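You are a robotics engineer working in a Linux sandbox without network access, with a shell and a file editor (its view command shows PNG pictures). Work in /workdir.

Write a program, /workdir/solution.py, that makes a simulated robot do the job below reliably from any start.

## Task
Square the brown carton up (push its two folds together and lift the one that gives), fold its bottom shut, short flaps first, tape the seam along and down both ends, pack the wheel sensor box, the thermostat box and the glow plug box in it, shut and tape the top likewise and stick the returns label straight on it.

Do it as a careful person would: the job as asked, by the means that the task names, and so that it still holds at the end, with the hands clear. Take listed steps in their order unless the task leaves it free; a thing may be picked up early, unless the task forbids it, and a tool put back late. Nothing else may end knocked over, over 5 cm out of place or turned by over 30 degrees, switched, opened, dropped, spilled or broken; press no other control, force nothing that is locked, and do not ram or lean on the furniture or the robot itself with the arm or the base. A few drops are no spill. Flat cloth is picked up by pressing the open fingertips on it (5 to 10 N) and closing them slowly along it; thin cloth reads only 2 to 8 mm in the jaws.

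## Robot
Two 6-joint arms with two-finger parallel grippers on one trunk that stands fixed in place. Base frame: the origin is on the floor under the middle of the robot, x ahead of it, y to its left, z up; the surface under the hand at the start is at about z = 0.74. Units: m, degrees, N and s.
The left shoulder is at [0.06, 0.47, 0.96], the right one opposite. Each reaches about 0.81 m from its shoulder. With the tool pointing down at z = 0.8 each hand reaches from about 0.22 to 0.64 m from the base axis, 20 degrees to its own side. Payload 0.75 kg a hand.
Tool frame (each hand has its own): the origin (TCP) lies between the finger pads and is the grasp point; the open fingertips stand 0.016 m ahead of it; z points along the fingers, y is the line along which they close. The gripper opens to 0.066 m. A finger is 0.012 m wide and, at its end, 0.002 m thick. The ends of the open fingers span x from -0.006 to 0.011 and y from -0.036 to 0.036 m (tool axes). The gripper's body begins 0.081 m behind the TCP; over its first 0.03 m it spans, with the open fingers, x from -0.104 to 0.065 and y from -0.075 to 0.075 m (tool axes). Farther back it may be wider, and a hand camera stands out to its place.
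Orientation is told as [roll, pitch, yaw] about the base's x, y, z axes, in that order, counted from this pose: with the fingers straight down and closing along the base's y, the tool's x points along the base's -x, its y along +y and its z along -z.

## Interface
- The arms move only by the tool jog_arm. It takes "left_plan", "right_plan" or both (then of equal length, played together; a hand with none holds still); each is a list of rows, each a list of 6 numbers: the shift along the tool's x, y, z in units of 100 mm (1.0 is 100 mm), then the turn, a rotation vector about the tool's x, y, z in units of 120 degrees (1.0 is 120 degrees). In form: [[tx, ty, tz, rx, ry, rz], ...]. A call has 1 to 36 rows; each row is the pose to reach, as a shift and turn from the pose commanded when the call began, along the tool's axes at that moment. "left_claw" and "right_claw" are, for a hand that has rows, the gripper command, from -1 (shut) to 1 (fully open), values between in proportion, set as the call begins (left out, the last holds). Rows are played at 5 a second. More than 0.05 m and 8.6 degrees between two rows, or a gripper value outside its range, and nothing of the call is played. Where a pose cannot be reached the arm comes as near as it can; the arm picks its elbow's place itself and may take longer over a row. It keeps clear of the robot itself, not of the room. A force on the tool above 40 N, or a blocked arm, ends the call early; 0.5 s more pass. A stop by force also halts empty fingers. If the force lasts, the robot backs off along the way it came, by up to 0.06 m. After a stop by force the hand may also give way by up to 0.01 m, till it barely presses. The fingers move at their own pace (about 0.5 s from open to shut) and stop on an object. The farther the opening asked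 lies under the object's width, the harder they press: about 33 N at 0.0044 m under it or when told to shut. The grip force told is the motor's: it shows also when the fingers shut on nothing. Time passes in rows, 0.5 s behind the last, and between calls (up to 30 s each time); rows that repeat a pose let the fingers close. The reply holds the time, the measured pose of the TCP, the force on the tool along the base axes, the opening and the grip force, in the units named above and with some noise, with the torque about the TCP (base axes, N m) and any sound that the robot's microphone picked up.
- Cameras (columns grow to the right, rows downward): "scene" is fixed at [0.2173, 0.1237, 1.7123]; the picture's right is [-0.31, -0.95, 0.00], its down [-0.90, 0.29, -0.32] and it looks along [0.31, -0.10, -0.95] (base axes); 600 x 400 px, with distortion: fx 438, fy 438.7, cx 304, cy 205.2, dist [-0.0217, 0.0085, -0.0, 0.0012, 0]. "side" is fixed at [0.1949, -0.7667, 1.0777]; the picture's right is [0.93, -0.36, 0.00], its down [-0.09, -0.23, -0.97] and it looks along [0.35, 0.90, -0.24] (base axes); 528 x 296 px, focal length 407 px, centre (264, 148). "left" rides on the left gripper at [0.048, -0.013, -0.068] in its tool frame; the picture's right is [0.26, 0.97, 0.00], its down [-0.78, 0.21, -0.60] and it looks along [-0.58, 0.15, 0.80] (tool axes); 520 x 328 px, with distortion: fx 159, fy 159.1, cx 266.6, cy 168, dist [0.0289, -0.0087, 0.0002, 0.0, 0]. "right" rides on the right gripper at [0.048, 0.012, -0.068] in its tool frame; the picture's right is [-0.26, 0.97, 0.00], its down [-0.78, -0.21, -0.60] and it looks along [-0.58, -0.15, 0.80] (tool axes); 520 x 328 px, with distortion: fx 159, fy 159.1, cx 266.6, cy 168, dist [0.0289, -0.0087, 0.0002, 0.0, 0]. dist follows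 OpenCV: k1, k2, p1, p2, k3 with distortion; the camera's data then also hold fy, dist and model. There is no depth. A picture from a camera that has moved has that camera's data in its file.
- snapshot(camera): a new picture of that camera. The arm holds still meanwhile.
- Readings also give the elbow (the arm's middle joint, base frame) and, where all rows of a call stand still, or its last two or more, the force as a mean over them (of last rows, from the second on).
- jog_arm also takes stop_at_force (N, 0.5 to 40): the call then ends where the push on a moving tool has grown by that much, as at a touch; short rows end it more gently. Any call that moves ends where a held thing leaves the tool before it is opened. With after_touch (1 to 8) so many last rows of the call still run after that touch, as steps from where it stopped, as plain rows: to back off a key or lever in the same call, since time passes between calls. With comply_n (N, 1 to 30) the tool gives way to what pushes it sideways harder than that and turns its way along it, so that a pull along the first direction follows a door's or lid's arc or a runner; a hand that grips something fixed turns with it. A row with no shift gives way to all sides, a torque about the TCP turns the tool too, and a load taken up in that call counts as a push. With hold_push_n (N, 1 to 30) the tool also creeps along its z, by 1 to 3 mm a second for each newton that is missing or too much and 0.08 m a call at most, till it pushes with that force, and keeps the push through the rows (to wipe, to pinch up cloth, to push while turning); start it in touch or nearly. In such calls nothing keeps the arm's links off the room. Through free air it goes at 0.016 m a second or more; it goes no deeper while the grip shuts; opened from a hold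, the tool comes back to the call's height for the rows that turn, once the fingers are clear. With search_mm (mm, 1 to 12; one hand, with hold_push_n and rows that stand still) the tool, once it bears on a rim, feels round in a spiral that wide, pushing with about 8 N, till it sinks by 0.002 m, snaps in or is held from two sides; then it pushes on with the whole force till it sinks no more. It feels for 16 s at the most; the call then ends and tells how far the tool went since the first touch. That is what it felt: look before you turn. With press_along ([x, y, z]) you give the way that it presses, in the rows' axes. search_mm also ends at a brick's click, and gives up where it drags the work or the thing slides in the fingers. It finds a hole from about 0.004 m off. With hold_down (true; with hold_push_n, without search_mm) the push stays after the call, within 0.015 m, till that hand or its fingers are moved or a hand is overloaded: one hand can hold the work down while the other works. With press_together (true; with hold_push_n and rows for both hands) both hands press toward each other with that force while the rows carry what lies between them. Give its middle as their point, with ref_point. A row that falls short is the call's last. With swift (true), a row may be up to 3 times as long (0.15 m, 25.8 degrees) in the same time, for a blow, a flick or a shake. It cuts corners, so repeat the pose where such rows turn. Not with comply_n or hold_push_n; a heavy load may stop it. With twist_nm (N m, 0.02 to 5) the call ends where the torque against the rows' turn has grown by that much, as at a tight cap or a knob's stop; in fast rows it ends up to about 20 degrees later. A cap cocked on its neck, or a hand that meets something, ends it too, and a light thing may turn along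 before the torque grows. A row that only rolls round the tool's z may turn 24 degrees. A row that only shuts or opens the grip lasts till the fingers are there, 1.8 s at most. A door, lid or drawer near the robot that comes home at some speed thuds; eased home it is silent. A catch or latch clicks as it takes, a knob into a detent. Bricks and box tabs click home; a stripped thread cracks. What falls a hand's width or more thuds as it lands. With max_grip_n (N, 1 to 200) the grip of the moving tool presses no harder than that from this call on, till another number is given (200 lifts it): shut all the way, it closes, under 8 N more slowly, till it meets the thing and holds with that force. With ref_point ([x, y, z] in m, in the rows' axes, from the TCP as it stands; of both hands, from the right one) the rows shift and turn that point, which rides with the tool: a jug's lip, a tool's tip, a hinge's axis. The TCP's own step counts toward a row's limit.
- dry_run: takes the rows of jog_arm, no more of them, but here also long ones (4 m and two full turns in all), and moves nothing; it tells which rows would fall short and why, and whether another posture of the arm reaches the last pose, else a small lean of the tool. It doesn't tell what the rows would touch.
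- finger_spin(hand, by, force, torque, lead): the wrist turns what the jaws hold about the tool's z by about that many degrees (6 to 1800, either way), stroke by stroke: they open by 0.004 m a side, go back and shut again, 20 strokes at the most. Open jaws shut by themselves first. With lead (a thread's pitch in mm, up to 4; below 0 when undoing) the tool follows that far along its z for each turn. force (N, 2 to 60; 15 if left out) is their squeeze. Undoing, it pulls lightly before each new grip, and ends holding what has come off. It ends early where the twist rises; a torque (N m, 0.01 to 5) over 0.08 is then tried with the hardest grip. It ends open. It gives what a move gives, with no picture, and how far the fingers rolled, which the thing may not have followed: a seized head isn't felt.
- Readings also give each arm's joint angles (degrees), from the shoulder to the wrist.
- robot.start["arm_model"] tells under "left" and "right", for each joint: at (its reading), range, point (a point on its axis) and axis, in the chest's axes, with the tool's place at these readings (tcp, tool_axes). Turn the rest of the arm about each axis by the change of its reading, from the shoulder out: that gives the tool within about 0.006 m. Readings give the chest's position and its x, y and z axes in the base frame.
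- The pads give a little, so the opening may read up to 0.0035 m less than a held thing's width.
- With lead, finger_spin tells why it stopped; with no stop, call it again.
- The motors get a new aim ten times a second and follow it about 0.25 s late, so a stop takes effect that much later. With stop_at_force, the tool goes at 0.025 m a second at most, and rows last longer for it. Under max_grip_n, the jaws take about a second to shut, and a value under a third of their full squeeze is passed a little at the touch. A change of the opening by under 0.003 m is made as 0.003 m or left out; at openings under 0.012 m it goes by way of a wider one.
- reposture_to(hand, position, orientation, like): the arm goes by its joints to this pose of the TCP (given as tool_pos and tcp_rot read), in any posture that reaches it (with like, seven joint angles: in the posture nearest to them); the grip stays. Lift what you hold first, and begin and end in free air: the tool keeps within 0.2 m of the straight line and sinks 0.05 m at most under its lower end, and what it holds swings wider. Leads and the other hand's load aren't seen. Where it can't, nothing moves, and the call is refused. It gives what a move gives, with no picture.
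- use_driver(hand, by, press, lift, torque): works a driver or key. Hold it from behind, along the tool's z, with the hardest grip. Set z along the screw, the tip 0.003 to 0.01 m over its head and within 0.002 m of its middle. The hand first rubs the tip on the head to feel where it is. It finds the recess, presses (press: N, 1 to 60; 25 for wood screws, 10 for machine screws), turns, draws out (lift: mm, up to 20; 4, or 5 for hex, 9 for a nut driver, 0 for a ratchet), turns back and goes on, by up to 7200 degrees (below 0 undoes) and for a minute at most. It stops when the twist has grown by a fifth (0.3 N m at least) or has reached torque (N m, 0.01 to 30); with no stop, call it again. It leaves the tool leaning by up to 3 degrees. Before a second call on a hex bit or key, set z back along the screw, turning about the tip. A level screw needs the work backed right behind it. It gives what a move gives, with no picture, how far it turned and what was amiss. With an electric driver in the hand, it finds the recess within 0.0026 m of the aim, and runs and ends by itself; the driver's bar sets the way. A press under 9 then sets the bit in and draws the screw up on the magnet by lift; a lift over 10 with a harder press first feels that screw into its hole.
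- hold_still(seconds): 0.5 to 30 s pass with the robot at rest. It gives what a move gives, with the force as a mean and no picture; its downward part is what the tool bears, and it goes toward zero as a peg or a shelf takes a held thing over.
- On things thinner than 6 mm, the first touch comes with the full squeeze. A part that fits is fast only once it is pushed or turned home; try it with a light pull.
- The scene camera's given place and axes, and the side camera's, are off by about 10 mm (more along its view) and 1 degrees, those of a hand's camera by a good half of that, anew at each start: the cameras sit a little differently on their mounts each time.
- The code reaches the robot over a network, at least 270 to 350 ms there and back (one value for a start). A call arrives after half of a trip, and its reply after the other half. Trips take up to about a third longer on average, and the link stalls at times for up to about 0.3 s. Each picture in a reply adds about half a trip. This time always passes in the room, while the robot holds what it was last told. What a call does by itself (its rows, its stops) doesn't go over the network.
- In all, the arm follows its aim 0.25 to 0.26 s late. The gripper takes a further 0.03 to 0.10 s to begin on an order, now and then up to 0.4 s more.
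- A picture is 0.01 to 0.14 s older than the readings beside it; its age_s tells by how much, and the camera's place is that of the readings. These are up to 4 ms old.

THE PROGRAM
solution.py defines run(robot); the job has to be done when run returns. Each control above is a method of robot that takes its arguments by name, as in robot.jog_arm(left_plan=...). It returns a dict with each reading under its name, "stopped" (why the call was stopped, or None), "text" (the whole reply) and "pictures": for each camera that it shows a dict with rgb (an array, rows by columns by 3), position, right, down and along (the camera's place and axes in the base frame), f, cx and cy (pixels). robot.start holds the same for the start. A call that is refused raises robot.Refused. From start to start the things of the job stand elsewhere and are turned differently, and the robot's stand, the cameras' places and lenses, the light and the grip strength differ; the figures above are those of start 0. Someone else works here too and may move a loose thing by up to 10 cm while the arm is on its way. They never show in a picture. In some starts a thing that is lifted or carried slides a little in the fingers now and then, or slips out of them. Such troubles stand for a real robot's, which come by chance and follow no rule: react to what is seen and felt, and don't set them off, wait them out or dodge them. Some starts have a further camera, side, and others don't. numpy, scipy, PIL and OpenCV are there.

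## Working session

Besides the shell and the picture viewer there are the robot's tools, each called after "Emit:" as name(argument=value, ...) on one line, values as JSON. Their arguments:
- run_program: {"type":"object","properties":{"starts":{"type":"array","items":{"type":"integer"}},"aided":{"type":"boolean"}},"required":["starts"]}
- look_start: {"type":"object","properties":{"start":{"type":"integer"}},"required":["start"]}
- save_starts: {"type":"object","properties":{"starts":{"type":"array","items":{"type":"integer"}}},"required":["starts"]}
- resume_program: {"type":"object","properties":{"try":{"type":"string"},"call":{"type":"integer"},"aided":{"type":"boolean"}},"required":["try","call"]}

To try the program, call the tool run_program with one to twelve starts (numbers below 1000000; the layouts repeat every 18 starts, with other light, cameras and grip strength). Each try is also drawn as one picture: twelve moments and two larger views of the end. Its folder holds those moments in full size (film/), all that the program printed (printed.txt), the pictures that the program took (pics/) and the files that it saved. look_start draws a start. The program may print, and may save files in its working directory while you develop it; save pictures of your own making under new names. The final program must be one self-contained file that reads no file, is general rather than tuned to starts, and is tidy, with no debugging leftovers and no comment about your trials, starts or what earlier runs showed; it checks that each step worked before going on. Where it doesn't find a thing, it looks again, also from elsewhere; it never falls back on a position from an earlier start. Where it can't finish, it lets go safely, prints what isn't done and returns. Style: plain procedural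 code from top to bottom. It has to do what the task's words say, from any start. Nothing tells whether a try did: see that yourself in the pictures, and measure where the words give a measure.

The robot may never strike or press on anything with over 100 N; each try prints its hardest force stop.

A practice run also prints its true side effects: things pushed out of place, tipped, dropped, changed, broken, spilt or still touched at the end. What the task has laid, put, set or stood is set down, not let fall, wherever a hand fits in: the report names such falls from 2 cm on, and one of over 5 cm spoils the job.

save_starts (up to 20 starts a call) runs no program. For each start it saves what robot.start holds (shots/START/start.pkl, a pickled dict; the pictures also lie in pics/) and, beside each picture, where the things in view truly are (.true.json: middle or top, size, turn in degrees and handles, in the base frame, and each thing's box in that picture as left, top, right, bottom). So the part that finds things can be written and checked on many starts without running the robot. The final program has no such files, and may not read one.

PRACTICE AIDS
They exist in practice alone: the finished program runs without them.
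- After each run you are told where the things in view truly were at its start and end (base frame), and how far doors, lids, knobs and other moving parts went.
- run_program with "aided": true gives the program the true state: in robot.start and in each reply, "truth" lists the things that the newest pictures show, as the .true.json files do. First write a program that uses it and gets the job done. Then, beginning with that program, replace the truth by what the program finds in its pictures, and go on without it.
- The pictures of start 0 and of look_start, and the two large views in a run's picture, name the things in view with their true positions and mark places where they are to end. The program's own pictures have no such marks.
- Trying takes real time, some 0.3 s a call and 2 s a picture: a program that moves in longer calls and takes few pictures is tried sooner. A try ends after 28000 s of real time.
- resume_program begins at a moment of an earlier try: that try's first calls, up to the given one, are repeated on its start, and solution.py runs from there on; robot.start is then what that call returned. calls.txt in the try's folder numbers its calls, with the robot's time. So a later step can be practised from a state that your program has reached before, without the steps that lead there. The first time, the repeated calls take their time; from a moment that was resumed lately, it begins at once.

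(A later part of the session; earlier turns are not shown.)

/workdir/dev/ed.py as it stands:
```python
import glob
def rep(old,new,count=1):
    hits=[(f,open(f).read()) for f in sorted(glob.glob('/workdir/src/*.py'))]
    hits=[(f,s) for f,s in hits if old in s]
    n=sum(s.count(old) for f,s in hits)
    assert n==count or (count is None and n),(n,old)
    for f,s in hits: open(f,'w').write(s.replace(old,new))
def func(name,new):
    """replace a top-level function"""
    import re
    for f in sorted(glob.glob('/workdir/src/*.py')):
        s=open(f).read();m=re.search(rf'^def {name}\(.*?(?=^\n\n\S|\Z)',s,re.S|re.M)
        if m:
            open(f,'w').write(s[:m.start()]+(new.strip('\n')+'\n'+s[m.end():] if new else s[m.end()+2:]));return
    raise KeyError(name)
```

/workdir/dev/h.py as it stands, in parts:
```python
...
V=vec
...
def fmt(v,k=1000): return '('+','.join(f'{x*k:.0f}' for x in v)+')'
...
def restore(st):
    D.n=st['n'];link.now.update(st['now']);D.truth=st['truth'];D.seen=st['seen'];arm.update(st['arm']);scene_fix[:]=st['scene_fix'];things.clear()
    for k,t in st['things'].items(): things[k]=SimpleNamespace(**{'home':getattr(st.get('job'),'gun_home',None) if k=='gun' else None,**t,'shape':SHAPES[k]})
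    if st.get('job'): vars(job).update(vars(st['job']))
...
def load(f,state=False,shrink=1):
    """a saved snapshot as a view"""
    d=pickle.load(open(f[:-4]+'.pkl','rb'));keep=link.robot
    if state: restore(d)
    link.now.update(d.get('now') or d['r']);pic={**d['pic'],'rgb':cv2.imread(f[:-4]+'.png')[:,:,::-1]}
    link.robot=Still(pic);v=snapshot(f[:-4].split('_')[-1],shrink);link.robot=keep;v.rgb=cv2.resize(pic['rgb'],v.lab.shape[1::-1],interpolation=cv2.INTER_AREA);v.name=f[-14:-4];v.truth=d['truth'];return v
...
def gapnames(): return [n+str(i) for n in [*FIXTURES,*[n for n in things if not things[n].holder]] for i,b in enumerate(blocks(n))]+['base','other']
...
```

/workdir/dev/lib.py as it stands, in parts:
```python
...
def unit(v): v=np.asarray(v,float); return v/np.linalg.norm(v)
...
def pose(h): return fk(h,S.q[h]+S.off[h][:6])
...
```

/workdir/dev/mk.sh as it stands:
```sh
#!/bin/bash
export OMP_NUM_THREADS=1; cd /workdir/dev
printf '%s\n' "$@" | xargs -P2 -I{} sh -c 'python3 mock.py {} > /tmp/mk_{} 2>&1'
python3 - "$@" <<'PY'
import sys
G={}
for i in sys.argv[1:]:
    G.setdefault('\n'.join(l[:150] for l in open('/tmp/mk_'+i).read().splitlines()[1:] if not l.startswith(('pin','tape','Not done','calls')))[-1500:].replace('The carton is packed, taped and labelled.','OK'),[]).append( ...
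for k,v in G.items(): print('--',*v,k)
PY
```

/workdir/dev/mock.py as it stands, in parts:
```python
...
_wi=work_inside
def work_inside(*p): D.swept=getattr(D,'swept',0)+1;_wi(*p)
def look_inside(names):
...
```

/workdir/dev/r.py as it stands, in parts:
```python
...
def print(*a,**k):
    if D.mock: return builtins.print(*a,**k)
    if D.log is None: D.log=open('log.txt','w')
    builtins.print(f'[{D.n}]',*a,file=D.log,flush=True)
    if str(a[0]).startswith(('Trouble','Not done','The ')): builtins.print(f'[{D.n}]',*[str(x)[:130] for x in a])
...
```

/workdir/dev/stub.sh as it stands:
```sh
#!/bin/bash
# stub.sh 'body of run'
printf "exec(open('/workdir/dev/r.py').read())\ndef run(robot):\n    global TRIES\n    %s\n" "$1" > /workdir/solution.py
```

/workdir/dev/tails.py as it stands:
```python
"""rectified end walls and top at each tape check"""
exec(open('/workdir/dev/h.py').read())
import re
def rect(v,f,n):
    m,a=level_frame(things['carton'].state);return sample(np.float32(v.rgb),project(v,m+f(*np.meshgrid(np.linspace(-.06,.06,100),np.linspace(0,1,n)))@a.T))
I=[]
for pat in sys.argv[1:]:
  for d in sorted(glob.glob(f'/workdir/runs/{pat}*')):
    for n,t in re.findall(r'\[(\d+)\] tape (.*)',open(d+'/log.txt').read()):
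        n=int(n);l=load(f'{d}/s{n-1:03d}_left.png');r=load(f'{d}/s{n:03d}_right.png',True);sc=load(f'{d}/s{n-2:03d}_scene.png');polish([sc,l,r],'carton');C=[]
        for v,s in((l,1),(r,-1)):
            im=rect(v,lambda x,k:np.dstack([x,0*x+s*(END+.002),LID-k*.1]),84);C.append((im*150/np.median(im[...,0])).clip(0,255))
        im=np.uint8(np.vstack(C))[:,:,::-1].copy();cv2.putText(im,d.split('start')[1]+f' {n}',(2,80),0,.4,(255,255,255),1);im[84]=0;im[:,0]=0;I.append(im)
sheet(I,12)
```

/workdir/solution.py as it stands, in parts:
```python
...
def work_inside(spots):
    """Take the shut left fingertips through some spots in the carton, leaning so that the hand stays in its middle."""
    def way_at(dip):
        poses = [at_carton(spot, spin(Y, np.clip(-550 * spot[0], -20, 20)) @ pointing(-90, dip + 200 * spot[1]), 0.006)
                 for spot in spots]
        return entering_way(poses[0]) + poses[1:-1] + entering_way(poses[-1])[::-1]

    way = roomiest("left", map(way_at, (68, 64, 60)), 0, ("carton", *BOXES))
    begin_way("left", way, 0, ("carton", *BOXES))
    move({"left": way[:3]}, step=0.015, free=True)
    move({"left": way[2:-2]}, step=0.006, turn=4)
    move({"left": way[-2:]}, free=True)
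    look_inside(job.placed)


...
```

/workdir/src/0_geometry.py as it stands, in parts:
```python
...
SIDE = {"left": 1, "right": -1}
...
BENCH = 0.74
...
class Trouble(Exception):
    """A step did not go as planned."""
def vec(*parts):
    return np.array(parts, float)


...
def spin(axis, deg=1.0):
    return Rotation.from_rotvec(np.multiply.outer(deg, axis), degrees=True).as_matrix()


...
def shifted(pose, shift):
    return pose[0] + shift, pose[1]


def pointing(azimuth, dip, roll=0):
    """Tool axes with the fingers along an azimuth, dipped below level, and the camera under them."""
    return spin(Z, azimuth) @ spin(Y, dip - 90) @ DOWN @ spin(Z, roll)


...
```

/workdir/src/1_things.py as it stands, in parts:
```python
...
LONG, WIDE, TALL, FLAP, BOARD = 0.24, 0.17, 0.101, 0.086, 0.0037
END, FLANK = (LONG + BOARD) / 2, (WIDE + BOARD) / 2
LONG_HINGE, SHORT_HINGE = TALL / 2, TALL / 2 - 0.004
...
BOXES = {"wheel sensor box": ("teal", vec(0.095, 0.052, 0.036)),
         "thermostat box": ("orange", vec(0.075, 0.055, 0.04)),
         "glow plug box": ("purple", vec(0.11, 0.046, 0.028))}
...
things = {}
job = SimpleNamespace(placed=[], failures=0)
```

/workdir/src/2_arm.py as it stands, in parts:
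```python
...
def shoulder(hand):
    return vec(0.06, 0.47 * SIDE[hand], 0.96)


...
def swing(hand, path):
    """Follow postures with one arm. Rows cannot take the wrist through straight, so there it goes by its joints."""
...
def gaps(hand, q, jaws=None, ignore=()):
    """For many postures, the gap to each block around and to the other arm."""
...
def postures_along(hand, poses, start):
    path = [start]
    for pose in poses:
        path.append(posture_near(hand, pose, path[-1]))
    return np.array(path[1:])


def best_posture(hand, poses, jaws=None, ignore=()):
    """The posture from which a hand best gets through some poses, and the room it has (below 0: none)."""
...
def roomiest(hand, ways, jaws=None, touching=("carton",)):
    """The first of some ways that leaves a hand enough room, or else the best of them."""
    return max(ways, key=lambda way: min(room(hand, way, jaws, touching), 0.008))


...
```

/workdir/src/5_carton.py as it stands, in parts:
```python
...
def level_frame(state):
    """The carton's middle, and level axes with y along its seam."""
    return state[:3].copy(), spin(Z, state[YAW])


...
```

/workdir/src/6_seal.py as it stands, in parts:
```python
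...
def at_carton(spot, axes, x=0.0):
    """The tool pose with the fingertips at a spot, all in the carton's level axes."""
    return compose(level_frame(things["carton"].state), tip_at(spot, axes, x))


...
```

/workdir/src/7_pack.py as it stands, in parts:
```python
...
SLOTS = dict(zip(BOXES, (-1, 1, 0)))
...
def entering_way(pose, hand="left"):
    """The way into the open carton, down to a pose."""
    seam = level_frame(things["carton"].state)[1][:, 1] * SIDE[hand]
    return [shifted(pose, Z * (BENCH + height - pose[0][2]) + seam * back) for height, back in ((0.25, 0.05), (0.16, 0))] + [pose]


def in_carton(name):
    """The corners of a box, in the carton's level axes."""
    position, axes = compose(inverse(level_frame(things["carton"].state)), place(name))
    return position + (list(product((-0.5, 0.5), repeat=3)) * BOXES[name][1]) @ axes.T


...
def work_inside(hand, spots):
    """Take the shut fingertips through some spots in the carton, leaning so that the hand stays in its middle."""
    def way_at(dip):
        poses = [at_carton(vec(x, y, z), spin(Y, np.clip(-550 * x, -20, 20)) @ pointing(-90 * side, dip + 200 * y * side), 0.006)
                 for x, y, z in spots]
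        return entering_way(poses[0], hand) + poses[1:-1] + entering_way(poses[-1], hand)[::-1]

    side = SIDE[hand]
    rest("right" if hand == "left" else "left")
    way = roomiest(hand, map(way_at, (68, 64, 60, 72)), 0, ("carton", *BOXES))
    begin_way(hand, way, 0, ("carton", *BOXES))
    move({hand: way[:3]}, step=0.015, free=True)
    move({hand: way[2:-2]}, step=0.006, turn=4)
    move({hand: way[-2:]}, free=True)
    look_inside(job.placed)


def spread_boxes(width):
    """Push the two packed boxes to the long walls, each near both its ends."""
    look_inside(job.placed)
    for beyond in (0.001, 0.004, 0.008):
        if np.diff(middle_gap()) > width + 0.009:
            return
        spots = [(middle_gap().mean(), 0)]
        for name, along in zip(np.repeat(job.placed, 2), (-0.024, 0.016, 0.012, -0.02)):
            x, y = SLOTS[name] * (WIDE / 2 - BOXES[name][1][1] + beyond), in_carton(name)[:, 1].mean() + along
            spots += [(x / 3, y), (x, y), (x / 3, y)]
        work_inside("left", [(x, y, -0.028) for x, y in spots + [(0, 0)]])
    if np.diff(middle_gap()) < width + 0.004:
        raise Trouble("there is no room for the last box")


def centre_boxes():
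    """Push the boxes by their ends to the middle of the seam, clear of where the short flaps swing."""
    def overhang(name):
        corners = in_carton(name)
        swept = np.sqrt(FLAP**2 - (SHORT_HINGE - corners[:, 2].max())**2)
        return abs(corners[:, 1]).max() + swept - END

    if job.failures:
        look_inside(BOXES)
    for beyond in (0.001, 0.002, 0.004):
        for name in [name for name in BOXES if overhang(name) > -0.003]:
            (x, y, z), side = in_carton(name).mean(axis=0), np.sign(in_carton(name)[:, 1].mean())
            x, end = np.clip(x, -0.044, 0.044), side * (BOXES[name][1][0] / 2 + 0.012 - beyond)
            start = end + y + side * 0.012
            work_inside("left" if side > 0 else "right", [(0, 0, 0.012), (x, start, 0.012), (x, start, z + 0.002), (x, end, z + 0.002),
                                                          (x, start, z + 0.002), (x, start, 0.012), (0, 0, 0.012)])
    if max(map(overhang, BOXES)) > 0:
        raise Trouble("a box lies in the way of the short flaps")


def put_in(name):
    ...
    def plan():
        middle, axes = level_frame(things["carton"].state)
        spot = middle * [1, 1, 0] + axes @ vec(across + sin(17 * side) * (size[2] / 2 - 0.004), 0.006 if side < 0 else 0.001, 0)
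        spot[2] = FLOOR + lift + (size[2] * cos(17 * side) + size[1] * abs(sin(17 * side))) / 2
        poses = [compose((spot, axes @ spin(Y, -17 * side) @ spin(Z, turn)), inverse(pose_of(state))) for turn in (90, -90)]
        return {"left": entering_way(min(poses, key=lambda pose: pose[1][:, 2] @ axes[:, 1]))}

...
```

```bash
cd /workdir && cat > /tmp/t.py <<'EOF'
exec(open('/workdir/dev/h.py').read())
restore(pickle.load(open('/workdir/runs/089_start32/cp_9.pkl','rb')))
def rest(h): pass
def look_inside(n): pass
def move(*a,**k): pass
def begin_way(hand,way,*a):
    q,r=best_posture(hand,way,0,('bench','carton',*BOXES,*SIDE));P=postures_along(hand,way,q);N=gapnames();G=gaps(hand,P,0);idx=[i for i,n in enumerate(N) if n.startswith('carton')]
    print(hand,round(r,3),fmt(P[4],1),' '.join(f'{N[idx[g.argmin()]][6:]}:{g.min()*1000:.0f}' for g in G[:,idx]));raise Trouble('x')
m,a=level_frame(things['carton'].state)
for n in BOXES:
  for off in (.009,-.009):
    for k in BOXES: things[k].state[:2]=(m+a@V(SLOTS[k]*.054,off*(k==n)*(1.7 if n[0]=='t' else 1),0))[:2]
    try: centre_boxes()
    except Trouble: pass
EOF
python3 /tmp/t.py
```

```text
left 0.012 (50,53,60,23,64,-16) 4:85 4:27 6:17 4:-16 4:-17 4:-24 4:-17 4:-16 6:17 4:27 4:85
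right 0.008 (38,63,41,8,95,-85) 6:89 5:31 6:17 5:-20 5:-19 5:-22 5:-19 5:-20 6:17 5:31 6:89
left 0.012 (56,52,62,-23,60,8) 4:85 4:27 6:17 4:-20 4:-21 4:-16 4:-21 4:-20 6:17 4:27 4:85
right 0.012 (38,48,71,8,41,-91) 6:89 5:31 6:17 5:-22 5:-21 5:-16 5:-21 5:-22 6:17 5:31 6:89
left 0.012 (53,51,63,0,61,-4) 4:85 4:27 6:17 4:-12 4:-18 4:-27 4:-18 4:-12 6:17 4:27 4:85
right 0.012 (38,54,58,5,68,-87) 6:89 5:31 6:17 5:-15 5:-14 5:-28 5:-14 5:-15 6:17 5:31 6:89
```

```bash
cd /workdir && cat > /tmp/e.py <<'EOF'
import sys; sys.path.insert(0,'/workdir/dev')
from ed import *
rep('''        poses = [at_carton(vec(x, y, z), spin(Y, np.clip(-550 * x, -20, 20)) @ pointing(-90 * side, dip + 200 * y * side), 0.006)
                 for x, y, z in spots]
''','''        poses = []
        for x, y, z in spots:
            axes = pointing(-90 * SIDE[hand], dip + np.interp(y * SIDE[hand], (-0.04, 0.035, 0.085), (-8, 7, 44)))
            poses.append(at_carton(vec(x, y, z), spin(Y, np.clip(-550 * x, -20, 20)) @ axes, 0.006))
''')
rep('''    side = SIDE[hand]
    rest("right" if''','''    rest("right" if''')
rep('start = end + y + side * 0.012','start = end + y + side * 0.01')
EOF
python3 /tmp/e.py; python3 /tmp/t.py
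```

```text
Traceback (most recent call last):
  File "/tmp/t.py", line 13, in <module>
    try: centre_boxes()
         ~~~~~~~~~~~~^^
  File "/workdir/src/7_pack.py", line 149, in centre_boxes
    work_inside("left" if side > 0 else "right", [(0, 0, 0.012), (x, start, 0.012), (x, start, z + 0.002), (x, end, z + 0.002),
    ~~~~~~~~~~~^^^^^^^^^^^^^^^^^^^^^^^^^^^^^^^^^^^^^^^^^^^^^^^^^^^^^^^^^^^^^^^^^^^^^^^^^^^^^^^^^^^^^^^^^^^^^^^^^^^^^^^^^^^^^^^^
  File "/workdir/src/7_pack.py", line 113, in work_inside
    begin_way(hand, way, 0, ("carton", *BOXES))
    ~~~~~~~~~^^^^^^^^^^^^^^^^^^^^^^^^^^^^^^^^^^
  File "/tmp/t.py", line 7, in begin_way
    q,r=best_posture(hand,way,0,('bench','carton',*BOXES,*SIDE));P=postures_along(hand,way,q);N=gapnames();G=gaps(hand,P,0);idx=[i for i,n in enumerate(N) if n.startswith('carton')]
                                                                   ~~~~~~~~~~~~~~^^^^^^^^^^^^
  File "/workdir/src/2_arm.py", line 243, in postures_along
    path.append(posture_near(hand, pose, path[-1]))
                ~~~~~~~~~~~~^^^^^^^^^^^^^^^^^^^^^^
  File "/workdir/src/2_arm.py", line 73, in posture_near
    found = [q + wrap(other - q) for other in postures(hand, pose)]
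                      ~~~~~~^~~
TypeError: unsupported operand type(s) for -: 'float' and 'NoneType'
```

```bash
cd /workdir && cat > /tmp/e.py <<'EOF'
import sys; sys.path.insert(0,'/workdir/dev')
from ed import *
func('work_inside','''
def work_inside(hand, spots, dips, rolls):
    """Take the shut fingertips through some spots in the carton, leaning so that the hand stays in its middle."""
    def way_at(dip, roll):
        poses = [at_carton(vec(x, y, z), spin(Y, np.clip(-550 * x, -20, 20))
                           @ pointing(-90 * SIDE[hand], dip + 200 * y * SIDE[hand], roll), 0.006) for x, y, z in spots]
        return entering_way(poses[0], hand) + poses[1:-1] + entering_way(poses[-1], hand)[::-1]

    rest("right" if hand == "left" else "left")
    way = roomiest(hand, [way_at(*lean) for lean in product(dips, rolls)], 0, ("carton", *BOXES))
    begin_way(hand, way, 0, ("carton", *BOXES))
    move({hand: way[:3]}, step=0.015, free=True)
    move({hand: way[2:-2]}, step=0.006, turn=4)
    move({hand: way[-2:]}, free=True)
    look_inside(job.placed)
''')
rep('''for x, y in spots + [(0, 0)]])''','''for x, y in spots + [(0, 0)]], (68, 64, 60), [0])''')
func('centre_boxes','''
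def centre_boxes():
    """Draw the boxes by their ends to the middle of the seam, clear of where the short flaps swing."""
    def overhang(name):
        corners = in_carton(name)
        swept = np.sqrt(FLAP**2 - (SHORT_HINGE - corners[:, 2].max())**2)
        return abs(corners[:, 1]).max() + swept - END

    if job.failures:
        look_inside(BOXES)
    for beyond, name in product((0.001, 0.002, 0.004), BOXES):
        if overhang(name) > -0.003:
            x, y, z = in_carton(name).mean(axis=0).clip(-0.044, 0.044)
            end = np.sign(y) * (BOXES[name][1][0] / 2 + 0.016 - beyond)
            start = end + y + np.sign(y) * 0.007
            down = [(0, np.sign(y) * 0.045, 0.012), (x, start, 0.012), (x, start, z + 0.004)]
            work_inside("left" if y < 0 else "right", [*down, (x, end, z + 0.004), *down[::-1]], (84, 80), (180, 165, -165))
    if max(map(overhang, BOXES)) > 0:
        raise Trouble("a box lies in the way of the short flaps")
''')
EOF
python3 /tmp/e.py; python3 /tmp/t.py
```

```text
right 0.002 (45,66,40,29,89,118) 6:90 5:41 5:14 7:14 7:14 7:16 7:14 7:14 5:14 5:41 6:90
right 0.012 (48,53,63,24,42,101) 6:90 6:46 6:20 4:14 4:15 6:19 4:15 4:14 6:20 6:46 6:90
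right 0.012 (47,59,51,25,66,110) 6:90 6:46 6:20 4:7 4:8 0:16 4:8 4:7 6:20 6:46 6:90
```

```bash
cd /workdir && cat > /tmp/e.py <<'EOF'
import sys; sys.path.insert(0,'/workdir/dev')
from ed import *
rep('''def work_inside(hand, spots, dips, rolls):''','''def work_inside(hand, spots, dips, roll=0):''')
rep('''    def way_at(dip, roll):
        poses = [at_carton(vec(x, y, z), spin(Y, np.clip(-550 * x, -20, 20))
                           @ pointing(-90 * SIDE[hand], dip + 200 * y * SIDE[hand], roll), 0.006) for x, y, z in spots]
''','''    def way_at(dip):
        poses = [at_carton(vec(x, y, z), spin(Y, np.clip(-550 * x, -20, 20)) @ pointing(-90, dip + 200 * y, roll), 0.006)
                 for x, y, z in spots]
''')
rep('''[way_at(*lean) for lean in product(dips, rolls)]''','''map(way_at, dips)''')
rep('''(68, 64, 60), [0])''','''(68, 64, 60))''')
rep('''            work_inside("left" if y < 0 else "right", [*down, (x, end, z + 0.004), *down[::-1]], (84, 80), (180, 165, -165))''',
'''            work_inside("right", [*down, (x, end, z + 0.004), *down[::-1]], vec(92, 95, 98) + 5 * np.sign(y), 180 * (y < 0))''')
EOF
python3 /tmp/e.py; python3 /tmp/t.py
```

```text
right 0.003 (44,65,42,32,87,101) 6:89 5:30 5:6 7:16 7:14 7:17 7:14 7:16 5:6 5:30 6:89
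right 0.011 (47,54,62,25,42,85) 6:89 5:45 5:16 6:14 4:16 6:17 4:16 6:14 5:16 5:45 6:89
right 0.011 (47,59,51,26,66,94) 6:89 5:45 5:16 4:7 4:8 0:16 4:8 4:7 5:16 5:45 6:89
```

```bash
cd /workdir && sed -i 's/except Trouble: pass/except Trouble as e: print(n[:5],off,e,fmt(in_carton(n).mean(0)),stack(e.__traceback__) if 0 else [f.name for f in traceback.extract_tb(e.__traceback__)][-3:])/' /tmp/t.py; python3 /tmp/t.py
```

```text
right 0.003 (44,65,42,32,87,101) 6:89 5:30 5:6 7:16 7:14 7:17 7:14 7:16 5:6 5:30 6:89
wheel 0.009 x (-54,9,-27) ['centre_boxes', 'work_inside', 'begin_way']
wheel -0.009 a pose is out of the right hand's reach (-54,-9,-27) ['begin_way', 'postures_along', 'posture_near']
right 0.011 (47,54,62,25,42,85) 6:89 5:45 5:16 6:14 4:16 6:17 4:16 6:14 5:16 5:45 6:89
therm 0.009 x (54,15,-25) ['centre_boxes', 'work_inside', 'begin_way']
therm -0.009 a pose is out of the right hand's reach (54,-15,-25) ['begin_way', 'postures_along', 'posture_near']
right 0.011 (47,59,51,26,66,94) 6:89 5:45 5:16 4:7 4:8 0:16 4:8 4:7 5:16 5:45 6:89
glow  0.009 x (0,9,-31) ['centre_boxes', 'work_inside', 'begin_way']
glow  -0.009 a pose is out of the right hand's reach (0,-9,-31) ['begin_way', 'postures_along', 'posture_near']
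```

```bash
cd /workdir && sed -i 's/^    q,r=best_posture/    print([fmt(p[0]-p[1]@LINKS[5]) for p in way[:5]],fmt(way[4][1][:,2],100));q,r=best_posture/' /tmp/t.py; python3 /tmp/t.py | head -5; grep -n "def centre_boxes" -A20 src/7_pack.py | tail -12
```

```text
['(494,-123,1175)', '(467,-81,1085)', '(467,-81,1002)', '(478,-61,979)', '(478,-61,944)'] (-51,24,-82)
right 0.003 (44,65,42,32,87,101) 6:89 5:30 5:6 7:16 7:14 7:17 7:14 7:16 5:6 5:30 6:89
wheel 0.009 x (-54,9,-27) ['centre_boxes', 'work_inside', 'begin_way']
['(469,-84,1185)', '(441,-42,1095)', '(441,-42,1014)', '(468,-36,995)', '(468,-36,960)'] (-10,-45,-89)
wheel -0.009 a pose is out of the right hand's reach (-54,-9,-27) ['begin_way', 'postures_along', 'posture_near']
142-    for beyond, name in product((0.001, 0.002, 0.004), BOXES):
143-        if overhang(name) > -0.003:
144-            x, y, z = in_carton(name).mean(axis=0).clip(-0.044, 0.044)
145-            end = np.sign(y) * (BOXES[name][1][0] / 2 + 0.016 - beyond)
146-            start = end + y + np.sign(y) * 0.007
147-            down = [(0, np.sign(y) * 0.045, 0.012), (x, start, 0.012), (x, start, z + 0.004)]
148-            work_inside("right", [*down, (x, end, z + 0.004), *down[::-1]], vec(92, 95, 98) + 5 * np.sign(y), 180 * (y < 0))
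149-    if max(map(overhang, BOXES)) > 0:
150-        raise Trouble("a box lies in the way of the short flaps")
151-
152-
153-def put_in(name):
```

```bash
cd /workdir && cat > /tmp/e.py <<'EOF'
import sys; sys.path.insert(0,'/workdir/dev')
from ed import *
func('entering_way','''
def entering_way(hand, pose):
    """The way into the open carton, down to a pose."""
    home = unit((shoulder(hand) - pose[0]) * [1, 1, 0])
    return [shifted(pose, Z * (BENCH + height - pose[0][2]) + home * back) for height, back in ((0.25, 0.05), (0.16, 0))] + [pose]
''')
rep('{"left": entering_way(min(','{"left": entering_way("left", min(')
func('work_inside','''
def work_inside(hand, spots, dips, roll, lean):
    """Take the shut fingertips through some spots in the carton, leaning so that the hand stays in its middle."""
    def way_at(dip):
        poses = [at_carton(vec(x, y, z), spin(Y, np.clip(-550 * x, -lean, lean)) @ pointing(-90, dip + 200 * y, roll), 0.006)
                 for x, y, z in spots]
        return entering_way(hand, poses[0]) + poses[1:-1] + entering_way(hand, poses[-1])[::-1]

    rest("right" if hand == "left" else "left")
    way = roomiest(hand, map(way_at, dips), 0, ("carton", *BOXES))
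    begin_way(hand, way, 0, ("carton", *BOXES))
    move({hand: way[:3]}, step=0.015, free=True)
    move({hand: way[2:-2]}, step=0.006, turn=4)
    move({hand: way[-2:]}, free=True)
    look_inside(job.placed)
''')
rep('''(68, 64, 60))''','''(68, 64, 60), roll=0, lean=20)''')
rep('.clip(-0.044, 0.044)','.clip(-0.039, 0.039)')
rep('''            work_inside("right", [*down, (x, end, z + 0.004), *down[::-1]], vec(92, 95, 98) + 5 * np.sign(y), 180 * (y < 0))''',
'''            work_inside("right", [*down, (x, end, z + 0.004), *down[::-1]], vec(92, 95, 98) + 4 * np.sign(y),
                        roll=180 * (y < 0), lean=14)''')
EOF
python3 /tmp/e.py; sed -i 's/print(\[fmt(p\[0\]-p\[1\]@LINKS\[5\]) for p in way\[:5\]\],fmt(way\[4\]\[1\]\[:,2\],100));//; s/except Trouble as e: .*/except Trouble as e: str(e)!="x" and print(e)/' /tmp/t.py; python3 /tmp/t.py; python3 -c "
exec(open('/workdir/dev/h.py').read())
for r in (29,32,39,44): print(pickle.load(open(f'/workdir/runs/089_start{r}/cp_9.pkl','rb'))['things']['carton']['state'][[0,1,5]])"
```

```text
right 0.012 (47,62,45,25,82,101) 7:57 6:46 6:17 4:10 4:11 7:12 4:11 4:10 6:17 6:46 7:57
right 0.011 (47,62,45,-14,92,-77) 7:56 6:47 6:17 5:7 5:6 7:12 5:6 5:7 6:17 6:47 7:56
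right 0.012 (47,56,55,22,52,90) 7:57 6:46 6:17 6:7 6:9 6:9 6:9 6:7 6:17 6:46 7:57
right 0.012 (47,56,56,-23,61,-64) 7:56 6:47 6:17 6:7 5:7 6:10 5:7 6:7 6:17 6:47 7:56
right 0.012 (47,59,50,25,66,95) 7:57 6:46 6:17 4:5 4:6 0:16 4:6 4:5 6:17 6:46 7:57
right 0.012 (47,58,51,-19,76,-71) 7:56 6:47 6:17 5:2 5:1 5:11 5:1 5:2 6:17 6:47 7:56
[ 0.4424 -0.0447 34.6075]
[ 0.4446 -0.0464 33.0205]
[ 0.4381 -0.0464 35.9312]
[ 0.435  -0.0471 37.5893]
```

```bash
cd /workdir && cat > /tmp/e.py <<'EOF'
import sys; sys.path.insert(0,'/workdir/dev')
from ed import *
rep('''        return abs(corners[:, 1]).max() + swept - END
''','''        return abs(corners[:, 1]).max() + swept - END - 0.002 * job.failures
''')
EOF
python3 /tmp/e.py; dev/mk.sh 0 3; dev/stub.sh 'go(robot,tries=3)'; rm -rf runs/0[0-6]*/*.png runs/07[0-6]*/*.png; du -sh runs
```

```text
-- 0 3 Traceback (most recent call last):
  File "/workdir/dev/mock.py", line 68, in <module>
    print('--- layout',i);go(m,tries=1)
                          ~~^^^^^^^^^^^
  File "<string>", line 93, in go
  File "/workdir/src/8_job.py", line 78, in work_through
    if attempt(title, step):
       ~~~~~~~^^^^^^^^^^^^^
  File "<string>", line 83, in attempt
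  File "/workdir/src/8_job.py", line 68, in attempt
    action()
    ~~~~~~^^
  File "<string>", line 75, in traced
  File "/workdir/src/7_pack.py", line 187, in pack
    spread_boxes(BOXES[name][1][1])
    ~~~~~~~~~~~~^^^^^^^^^^^^^^^^^^^
  File "/workdir/src/7_pack.py", line 128, in spread_boxes
    work_inside("left", [(x, y, -0.028) for x, y in spots + [(0, 0)]], (68, 64, 60), roll=0, lean=20)
    ~~~~~~~~~~~^^^^^^^^^^^^^^^^^^^^^^^^^^^^^^^^^^^^^^^^^^^^^^^^^^^^^^^^^^^^^^^^^^^^^^^^^^^^^^^^^^^^^^
TypeError: work_inside() got an unexpected keyword argument 'roll'
812M	runs
```

Emit:
run_program(starts=[100,102,111,116], aided=true)

```text
start 100: the program ran to its end; ended at 1455 s after 556 calls; force stops 0; side effects: none; picture: runs/091_start100/film.png
truly, at the start (base frame, m): brown carton middle [0.48, 0.065, 0.742], turned -90.0 degrees; wheel sensor box middle [0.423, 0.237, 0.758], turned -172.0 degrees; brown carton inside top [0.435, 0.065, 0.828], turned -90.0 degrees; thermostat box middle [0.47, 0.325, 0.76], turned -157.0 degrees; glow plug box middle [0.597, 0.332, 0.754], turned -98.0 degrees; returns label middle [0.405, -0.33, 0.815], turned -90.0 degrees; brown carton back bottom flap middle [0.386, -0.105, 0.752], turned to 0.0 degrees (shut 90.0, open 0.0); brown carton right bottom flap middle [0.39, -0.14, 0.745], turned to -0.0 degrees (shut 90.0, open 0.0); brown carton front bottom flap middle [0.386, 0.065, 0.742], turned to 0.0 degrees (shut 90.0, open 0.0); brown carton back wall middle [0.48, -0.105, 0.752], turned to 178.0 degrees (shut 90.0, open 0.0); brown carton left bottom flap middle [0.39, 0.1, 0.749], turned to 0.0 degrees (shut 90.0, open 0.0); brown carton left wall middle [0.48, 0.1, 0.749], turned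 to 2.0 degrees (shut 90.0, open 0.0); brown carton left top flap middle [0.57, 0.1, 0.749], turned to 0.0 degrees (shut 90.0, open 0.0); label feeder middle [0.431, -0.33, 0.777], turned -90.0 degrees; brown carton front top flap middle [0.574, 0.065, 0.742], turned to 0.0 degrees (shut 90.0, open 0.0); brown carton back top flap middle [0.574, -0.105, 0.752], turned to 0.0 degrees (shut 90.0, open 0.0)
truly, at the end (base frame, m): brown carton middle [0.502, 0.008, 0.792], turned -54.0 degrees; glow plug box middle [0.435, -0.052, 0.761], turned 126.0 degrees; returns label middle [0.398, -0.071, 0.845], turned -146.0 degrees; label feeder middle [0.431, -0.33, 0.777], turned -90.0 degrees; brown carton back wall middle [0.365, -0.099, 0.792], turned to 92.2 degrees (shut 90.0, open 0.0)
truly, parts that move: brown carton back bottom flap turns from 90 (shut) to 0 (open) degrees: 0 at the start, 0 to 90.3 on the way, 90 at the end; brown carton right bottom flap turns from 90 (shut) to 0 (open) degrees: -0 at the start, -0 to 146.7 on the way, 89.7 at the end; brown carton front bottom flap turns from 90 (shut) to 0 (open) degrees: 0 at the start, -0.3 to 90.3 on the way, 90 at the end; brown carton back wall turns from 90 (shut) to 0 (open) degrees: 178 at the start, 45 to 178 on the way, 92.2 at the end; brown carton left bottom flap turns from 90 (shut) to 0 (open) degrees: 0 at the start, 0 to 153.4 on the way, 89.7 at the end; brown carton left wall turns from 90 (shut) to 0 (open) degrees: 2 at the start, 2 to 135 on the way, 87.8 at the end; brown carton left top flap turns from 90 (shut) to 0 (open) degrees: 0 at the start, -0.6 to 149.5 on the way, 91 at the end; brown carton front top flap turns from 90 (shut) to 0 (open) degrees: 0 at the start, -0.8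 to 90.3 on the way, 90.2 at the end
[206] Trouble while shutting and taping the bottom: the tape does not lie all along the seam and down both ends.
[417] Trouble while packing the glow plug box: the glow plug box does not get down to the carton's floor.
[556] The carton is packed, taped and labelled.

start 102: the program ran to its end; ended at 1226 s after 484 calls; force stops 0; side effects: none; picture: runs/091_start102/film.png
truly, at the start (base frame, m): wheel sensor box middle [0.428, 0.38, 0.758], turned -163.0 degrees; brown carton inside top [0.435, 0.065, 0.828], turned -90.0 degrees; thermostat box middle [0.455, 0.254, 0.76], turned 81.0 degrees; glow plug box middle [0.575, 0.259, 0.754], turned -76.0 degrees; returns label middle [0.405, -0.33, 0.815], turned -90.0 degrees; brown carton left bottom flap middle [0.39, 0.1, 0.749], turned to 0.0 degrees (shut 90.0, open 0.0); brown carton front bottom flap middle [0.386, 0.065, 0.742], turned to 0.0 degrees (shut 90.0, open 0.0); brown carton left wall middle [0.48, 0.1, 0.749], turned to 2.0 degrees (shut 90.0, open 0.0); brown carton back bottom flap middle [0.386, -0.105, 0.752], turned to 0.0 degrees (shut 90.0, open 0.0); brown carton left top flap middle [0.57, 0.1, 0.749], turned to 0.0 degrees (shut 90.0, open 0.0); brown carton right bottom flap middle [0.39, -0.14, 0.745], turned to -0.0 degrees (shut 90.0, open 0.0); brown carton front top flap middle [0.574, 0.065, 0.742], turned to 0.0 degrees (shut 90.0, open 0.0); brown carton back wall middle [0.48, -0.105, 0.752], turned to 178.0 degrees (shut 90.0, open 0.0); label feeder middle [0.431, -0.33, 0.777], turned -90.0 degrees; brown carton back top flap middle [0.574, -0.105, 0.752], turned to 0.0 degrees (shut 90.0, open 0.0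); brown carton right top flap middle [0.57, -0.14, 0.745], turned to -0.0 degrees (shut 90.0, open 0.0)
truly, at the end (base frame, m): brown carton middle [0.506, -0.001, 0.792], turned -54.0 degrees; returns label middle [0.405, -0.081, 0.845], turned -146.0 degrees; label feeder middle [0.431, -0.33, 0.777], turned -90.0 degrees; brown carton back wall middle [0.37, -0.109, 0.792], turned to 92.2 degrees (shut 90.0, open 0.0)
truly, parts that move: brown carton left bottom flap turns from 90 (shut) to 0 (open) degrees: 0 at the start, 0 to 153.2 on the way, 89.7 at the end; brown carton front bottom flap turns from 90 (shut) to 0 (open) degrees: 0 at the start, -0.5 to 90.3 on the way, 90 at the end; brown carton left wall turns from 90 (shut) to 0 (open) degrees: 2 at the start, 2 to 135 on the way, 87.8 at the end; brown carton back bottom flap turns from 90 (shut) to 0 (open) degrees: 0 at the start, -0.8 to 90.3 on the way, 90 at the end; brown carton left top flap turns from 90 (shut) to 0 (open) degrees: 0 at the start, -0.6 to 148.4 on the way, 90.2 at the end; brown carton right bottom flap turns from 90 (shut) to 0 (open) degrees: -0 at the start, -0 to 146.8 on the way, 89.7 at the end; brown carton front top flap turns from 90 (shut) to 0 (open) degrees: 0 at the start, -1.4 to 90.2 on the way, 90.1 at the end; brown carton back wall turns from 90 (shut) to 0 (open) degrees: 178 at the start, 45 to 178 on the way, 92.2 at the end
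[443] Trouble while sticking the label on: the right hand got no proper grip.
[484] The carton is packed, taped and labelled.

start 111: the program ran to its end; ended at 1296 s after 506 calls; force stops 0; side effects: none; picture: runs/091_start111/film.png
truly, at the start (base frame, m): brown carton middle [0.342, 0.123, 0.742], turned -70.0 degrees; wheel sensor box middle [0.54, 0.288, 0.758], turned -61.0 degrees; brown carton inside top [0.3, 0.108, 0.828], turned -70.0 degrees; thermostat box middle [0.281, 0.35, 0.76], turned -110.0 degrees; glow plug box middle [0.497, 0.391, 0.754], turned 172.0 degrees; returns label middle [0.278, -0.364, 0.815], turned -80.0 degrees; brown carton back bottom flap middle [0.311, -0.069, 0.752], turned to 0.0 degrees (shut 90.0, open 0.0); brown carton front bottom flap middle [0.254, 0.091, 0.742], turned to 0.0 degrees (shut 90.0, open 0.0); brown carton back wall middle [0.399, -0.037, 0.752], turned to 178.0 degrees (shut 90.0, open 0.0); brown carton left bottom flap middle [0.246, 0.126, 0.749], turned to 0.0 degrees (shut 90.0, open 0.0); brown carton right wall middle [0.411, -0.07, 0.745], turned to 2.0 degrees (shut 90.0, open 0.0); brown carton left wall middle [0.331, 0.156, 0.749], turned to 2.0 degrees (shut 90.0, open 0.0); brown carton back top flap middle [0.488, -0.006, 0.752], turned to 0.0 degrees (shut 90.0, open 0.0); brown carton left top flap middle [0.415, 0.186, 0.749], turned to 0.0 degrees (shut 90.0, open 0.0); brown carton front top flap middle [0.431, 0.154, 0.742], turned to 0.0 degrees (shut 90.0, open 0.0); label feeder middle [0.304, -0.359, 0.777], turned -80.0 degrees
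truly, at the end (base frame, m): brown carton middle [0.498, -0.008, 0.792], turned -54.0 degrees; wheel sensor box middle [0.383, -0.097, 0.765], turned -54.0 degrees; brown carton inside top [0.428, -0.059, 0.748], turned -54.0 degrees; thermostat box middle [0.478, -0.031, 0.765], turned -55.0 degrees; glow plug box middle [0.428, -0.061, 0.761], turned 126.0 degrees; returns label middle [0.396, -0.089, 0.845], turned -144.0 degrees; label feeder middle [0.304, -0.359, 0.777], turned -80.0 degrees; red tape gun middle [0.581, -0.439, 0.769], turned -98.0 degrees; brown carton back wall middle [0.36, -0.112, 0.792], turned to 90.9 degrees (shut 90.0, open 0.0); brown carton back top flap middle [0.395, -0.087, 0.843], turned to 90.2 degrees (shut 90.0, open 0.0)
truly, parts that move: brown carton back bottom flap turns from 90 (shut) to 0 (open) degrees: 0 at the start, 0 to 90.3 on the way, 90 at the end; brown carton front bottom flap turns from 90 (shut) to 0 (open) degrees: 0 at the start, 0 to 90.3 on the way, 90 at the end; brown carton back wall turns from 90 (shut) to 0 (open) degrees: 178 at the start, 45 to 178 on the way, 90.9 at the end; brown carton left bottom flap turns from 90 (shut) to 0 (open) degrees: 0 at the start, -0.9 to 149.9 on the way, 89.7 at the end; brown carton right wall turns from 90 (shut) to 0 (open) degrees: 2 at the start, 2 to 135 on the way, 89.1 at the end; brown carton left wall turns from 90 (shut) to 0 (open) degrees: 2 at the start, 2 to 135 on the way, 89.1 at the end; brown carton back top flap turns from 90 (shut) to 0 (open) degrees: 0 at the start, -2.9 to 90.3 on the way, 90.2 at the end; brown carton left top flap turns from 90 (shut) to 0 (open) degrees: 0 at the start, -1 to 152.5 on the way, 92.9 at the end
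[506] The carton is packed, taped and labelled.

start 116: the program ran to its end; ended at 1615 s after 647 calls; force stops 0; side effects: none; picture: runs/091_start116/film.png
truly, at the start (base frame, m): wheel sensor box middle [0.354, 0.37, 0.758], turned -91.0 degrees; brown carton inside top [0.429, 0.17, 0.828], turned -88.0 degrees; thermostat box middle [0.605, 0.369, 0.76], turned 118.0 degrees; glow plug box middle [0.477, 0.395, 0.754], turned 152.0 degrees; returns label middle [0.416, -0.338, 0.815], turned -116.0 degrees; brown carton back bottom flap middle [0.384, -0.001, 0.752], turned to 0.0 degrees (shut 90.0, open 0.0); brown carton left bottom flap middle [0.382, 0.204, 0.749], turned to 0.0 degrees (shut 90.0, open 0.0); brown carton right bottom flap middle [0.389, -0.036, 0.745], turned to -0.0 degrees (shut 90.0, open 0.0); brown carton front bottom flap middle [0.379, 0.169, 0.742], turned to 0.0 degrees (shut 90.0, open 0.0); brown carton left wall middle [0.472, 0.207, 0.749], turned to 2.0 degrees (shut 90.0, open 0.0); brown carton back wall middle [0.478, 0.002, 0.752], turned to 178.0 degrees (shut 90.0, open 0.0); brown carton right wall middle [0.479, -0.033, 0.745], turned to 2.0 degrees (shut 90.0, open 0.0); brown carton left top flap middle [0.562, 0.209, 0.749], turned to 0.0 degrees (shut 90.0, open 0.0); brown carton front top flap middle [0.567, 0.174, 0.742], turned to 0.0 degrees (shut 90.0, open 0.0); brown carton back top flap middle [0.572, 0.005, 0.752], turned to 0.0 degrees (shut 90.0, open 0.0); brown carton right top flap middle [0.569, -0.031, 0.745], turned to -0.0 degrees (shut 90.0, open 0.0)
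truly, at the end (base frame, m): brown carton middle [0.509, 0.004, 0.792], turned -51.0 degrees; wheel sensor box middle [0.397, -0.089, 0.765], turned -51.0 degrees; returns label middle [0.413, -0.082, 0.845], turned -142.0 degrees; label feeder middle [0.439, -0.35, 0.777], turned -116.0 degrees; brown carton back wall middle [0.378, -0.11, 0.792], turned to 92.2 degrees (shut 90.0, open 0.0)
truly, parts that move: brown carton back bottom flap turns from 90 (shut) to 0 (open) degrees: 0 at the start, -0.3 to 90.3 on the way, 90 at the end; brown carton left bottom flap turns from 90 (shut) to 0 (open) degrees: 0 at the start, -0.3 to 153.1 on the way, 89.7 at the end; brown carton right bottom flap turns from 90 (shut) to 0 (open) degrees: -0 at the start, -0 to 147.3 on the way, 89.7 at the end; brown carton front bottom flap turns from 90 (shut) to 0 (open) degrees: 0 at the start, -0.1 to 90.3 on the way, 90 at the end; brown carton left wall turns from 90 (shut) to 0 (open) degrees: 2 at the start, 2 to 135 on the way, 87.8 at the end; brown carton back wall turns from 90 (shut) to 0 (open) degrees: 178 at the start, 45 to 178 on the way, 92.2 at the end; brown carton right wall turns from 90 (shut) to 0 (open) degrees: 2 at the start, 2 to 135 on the way, 87.8 at the end; brown carton left top flap turns from 90 (shut) to 0 (open) degrees: 0 at the start, -0.5 to 147.4 on the way, 89.9 at the end
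[207] Trouble while shutting and taping the bottom: the tape does not lie all along the seam and down both ends.
[300] Trouble while shutting and taping the bottom: the tape does not lie all along the seam and down both ends.
[647] The carton is packed, taped and labelled.
```

```bash
cd /workdir; sed -i "s/def work_inside(\*p): D.swept=getattr(D,'swept',0)+1;_wi(\*p)/def work_inside(*p,**k): D.swept=getattr(D,'swept',0)+1;_wi(*p,**k)/" dev/mock.py; for r in 100 102 111 116; do echo == $r; grep -E "tape \[|snap$|snap," runs/091_start$r/log.txt | sed 's/np.float64//g; s/seal:[0-9]*>draw_tape//; s/>guide_roller:143//' | cut -c1-100; done; python3 dev/tails.py 091
```

```text
== 100
[182]   . :190>cut_tape:165 rF=(-2,14,-8) o=24.0 heard: snap
[202] tape [(0.0), (1.0), (1.0)]
[258]   . :190>cut_tape:165 rF=(-2,15,-7) o=24.0 heard: snap
[278] tape [(1.0), (1.0), (1.0)]
[493]   . :190>cut_tape:165 rF=(-2,15,-9) o=24.2 heard: snap
[513] tape [(1.0), (1.0), (1.0)]
== 102
[181]   . :190>cut_tape:165 rF=(-3,14,-7) o=22.9 heard: snap
[201] tape [(1.0), (1.0), (1.0)]
[407]   . :190>cut_tape:165 rF=(-1,14,-9) o=22.9 heard: snap
[427] tape [(1.0), (1.0), (1.0)]
== 111
[185]   . :190>cut_tape:165 rF=(-2,16,-6) o=23.0 heard: snap
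[205] tape [(1.0), (1.0), (1.0)]
[443]   . :190>cut_tape:165 rF=(-1,15,-10) o=23.0 heard: snap
[463] tape [(1.0), (1.0), (1.0)]
== 116
[185]   . :190>cut_tape:167 rF=(3,11,-4) o=23.2 heard: snap
[203] tape [(0.5), (1.0), (1.0)]
[278]   . :190>cut_tape:167 rF=(2,11,-4) o=22.9 heard: snap
[296] tape [(0.5), (1.0), (1.0)]
[366]   . :190>cut_tape:165 rF=(-3,14,-7) o=23.6 heard: snap
[386] tape [(1.0), (1.0), (1.0)]
[584]   . :190>cut_tape:165 rF=(-2,14,-10) o=23.9 heard: snap
[604] tape [(1.0), (1.0), (1.0)]
```

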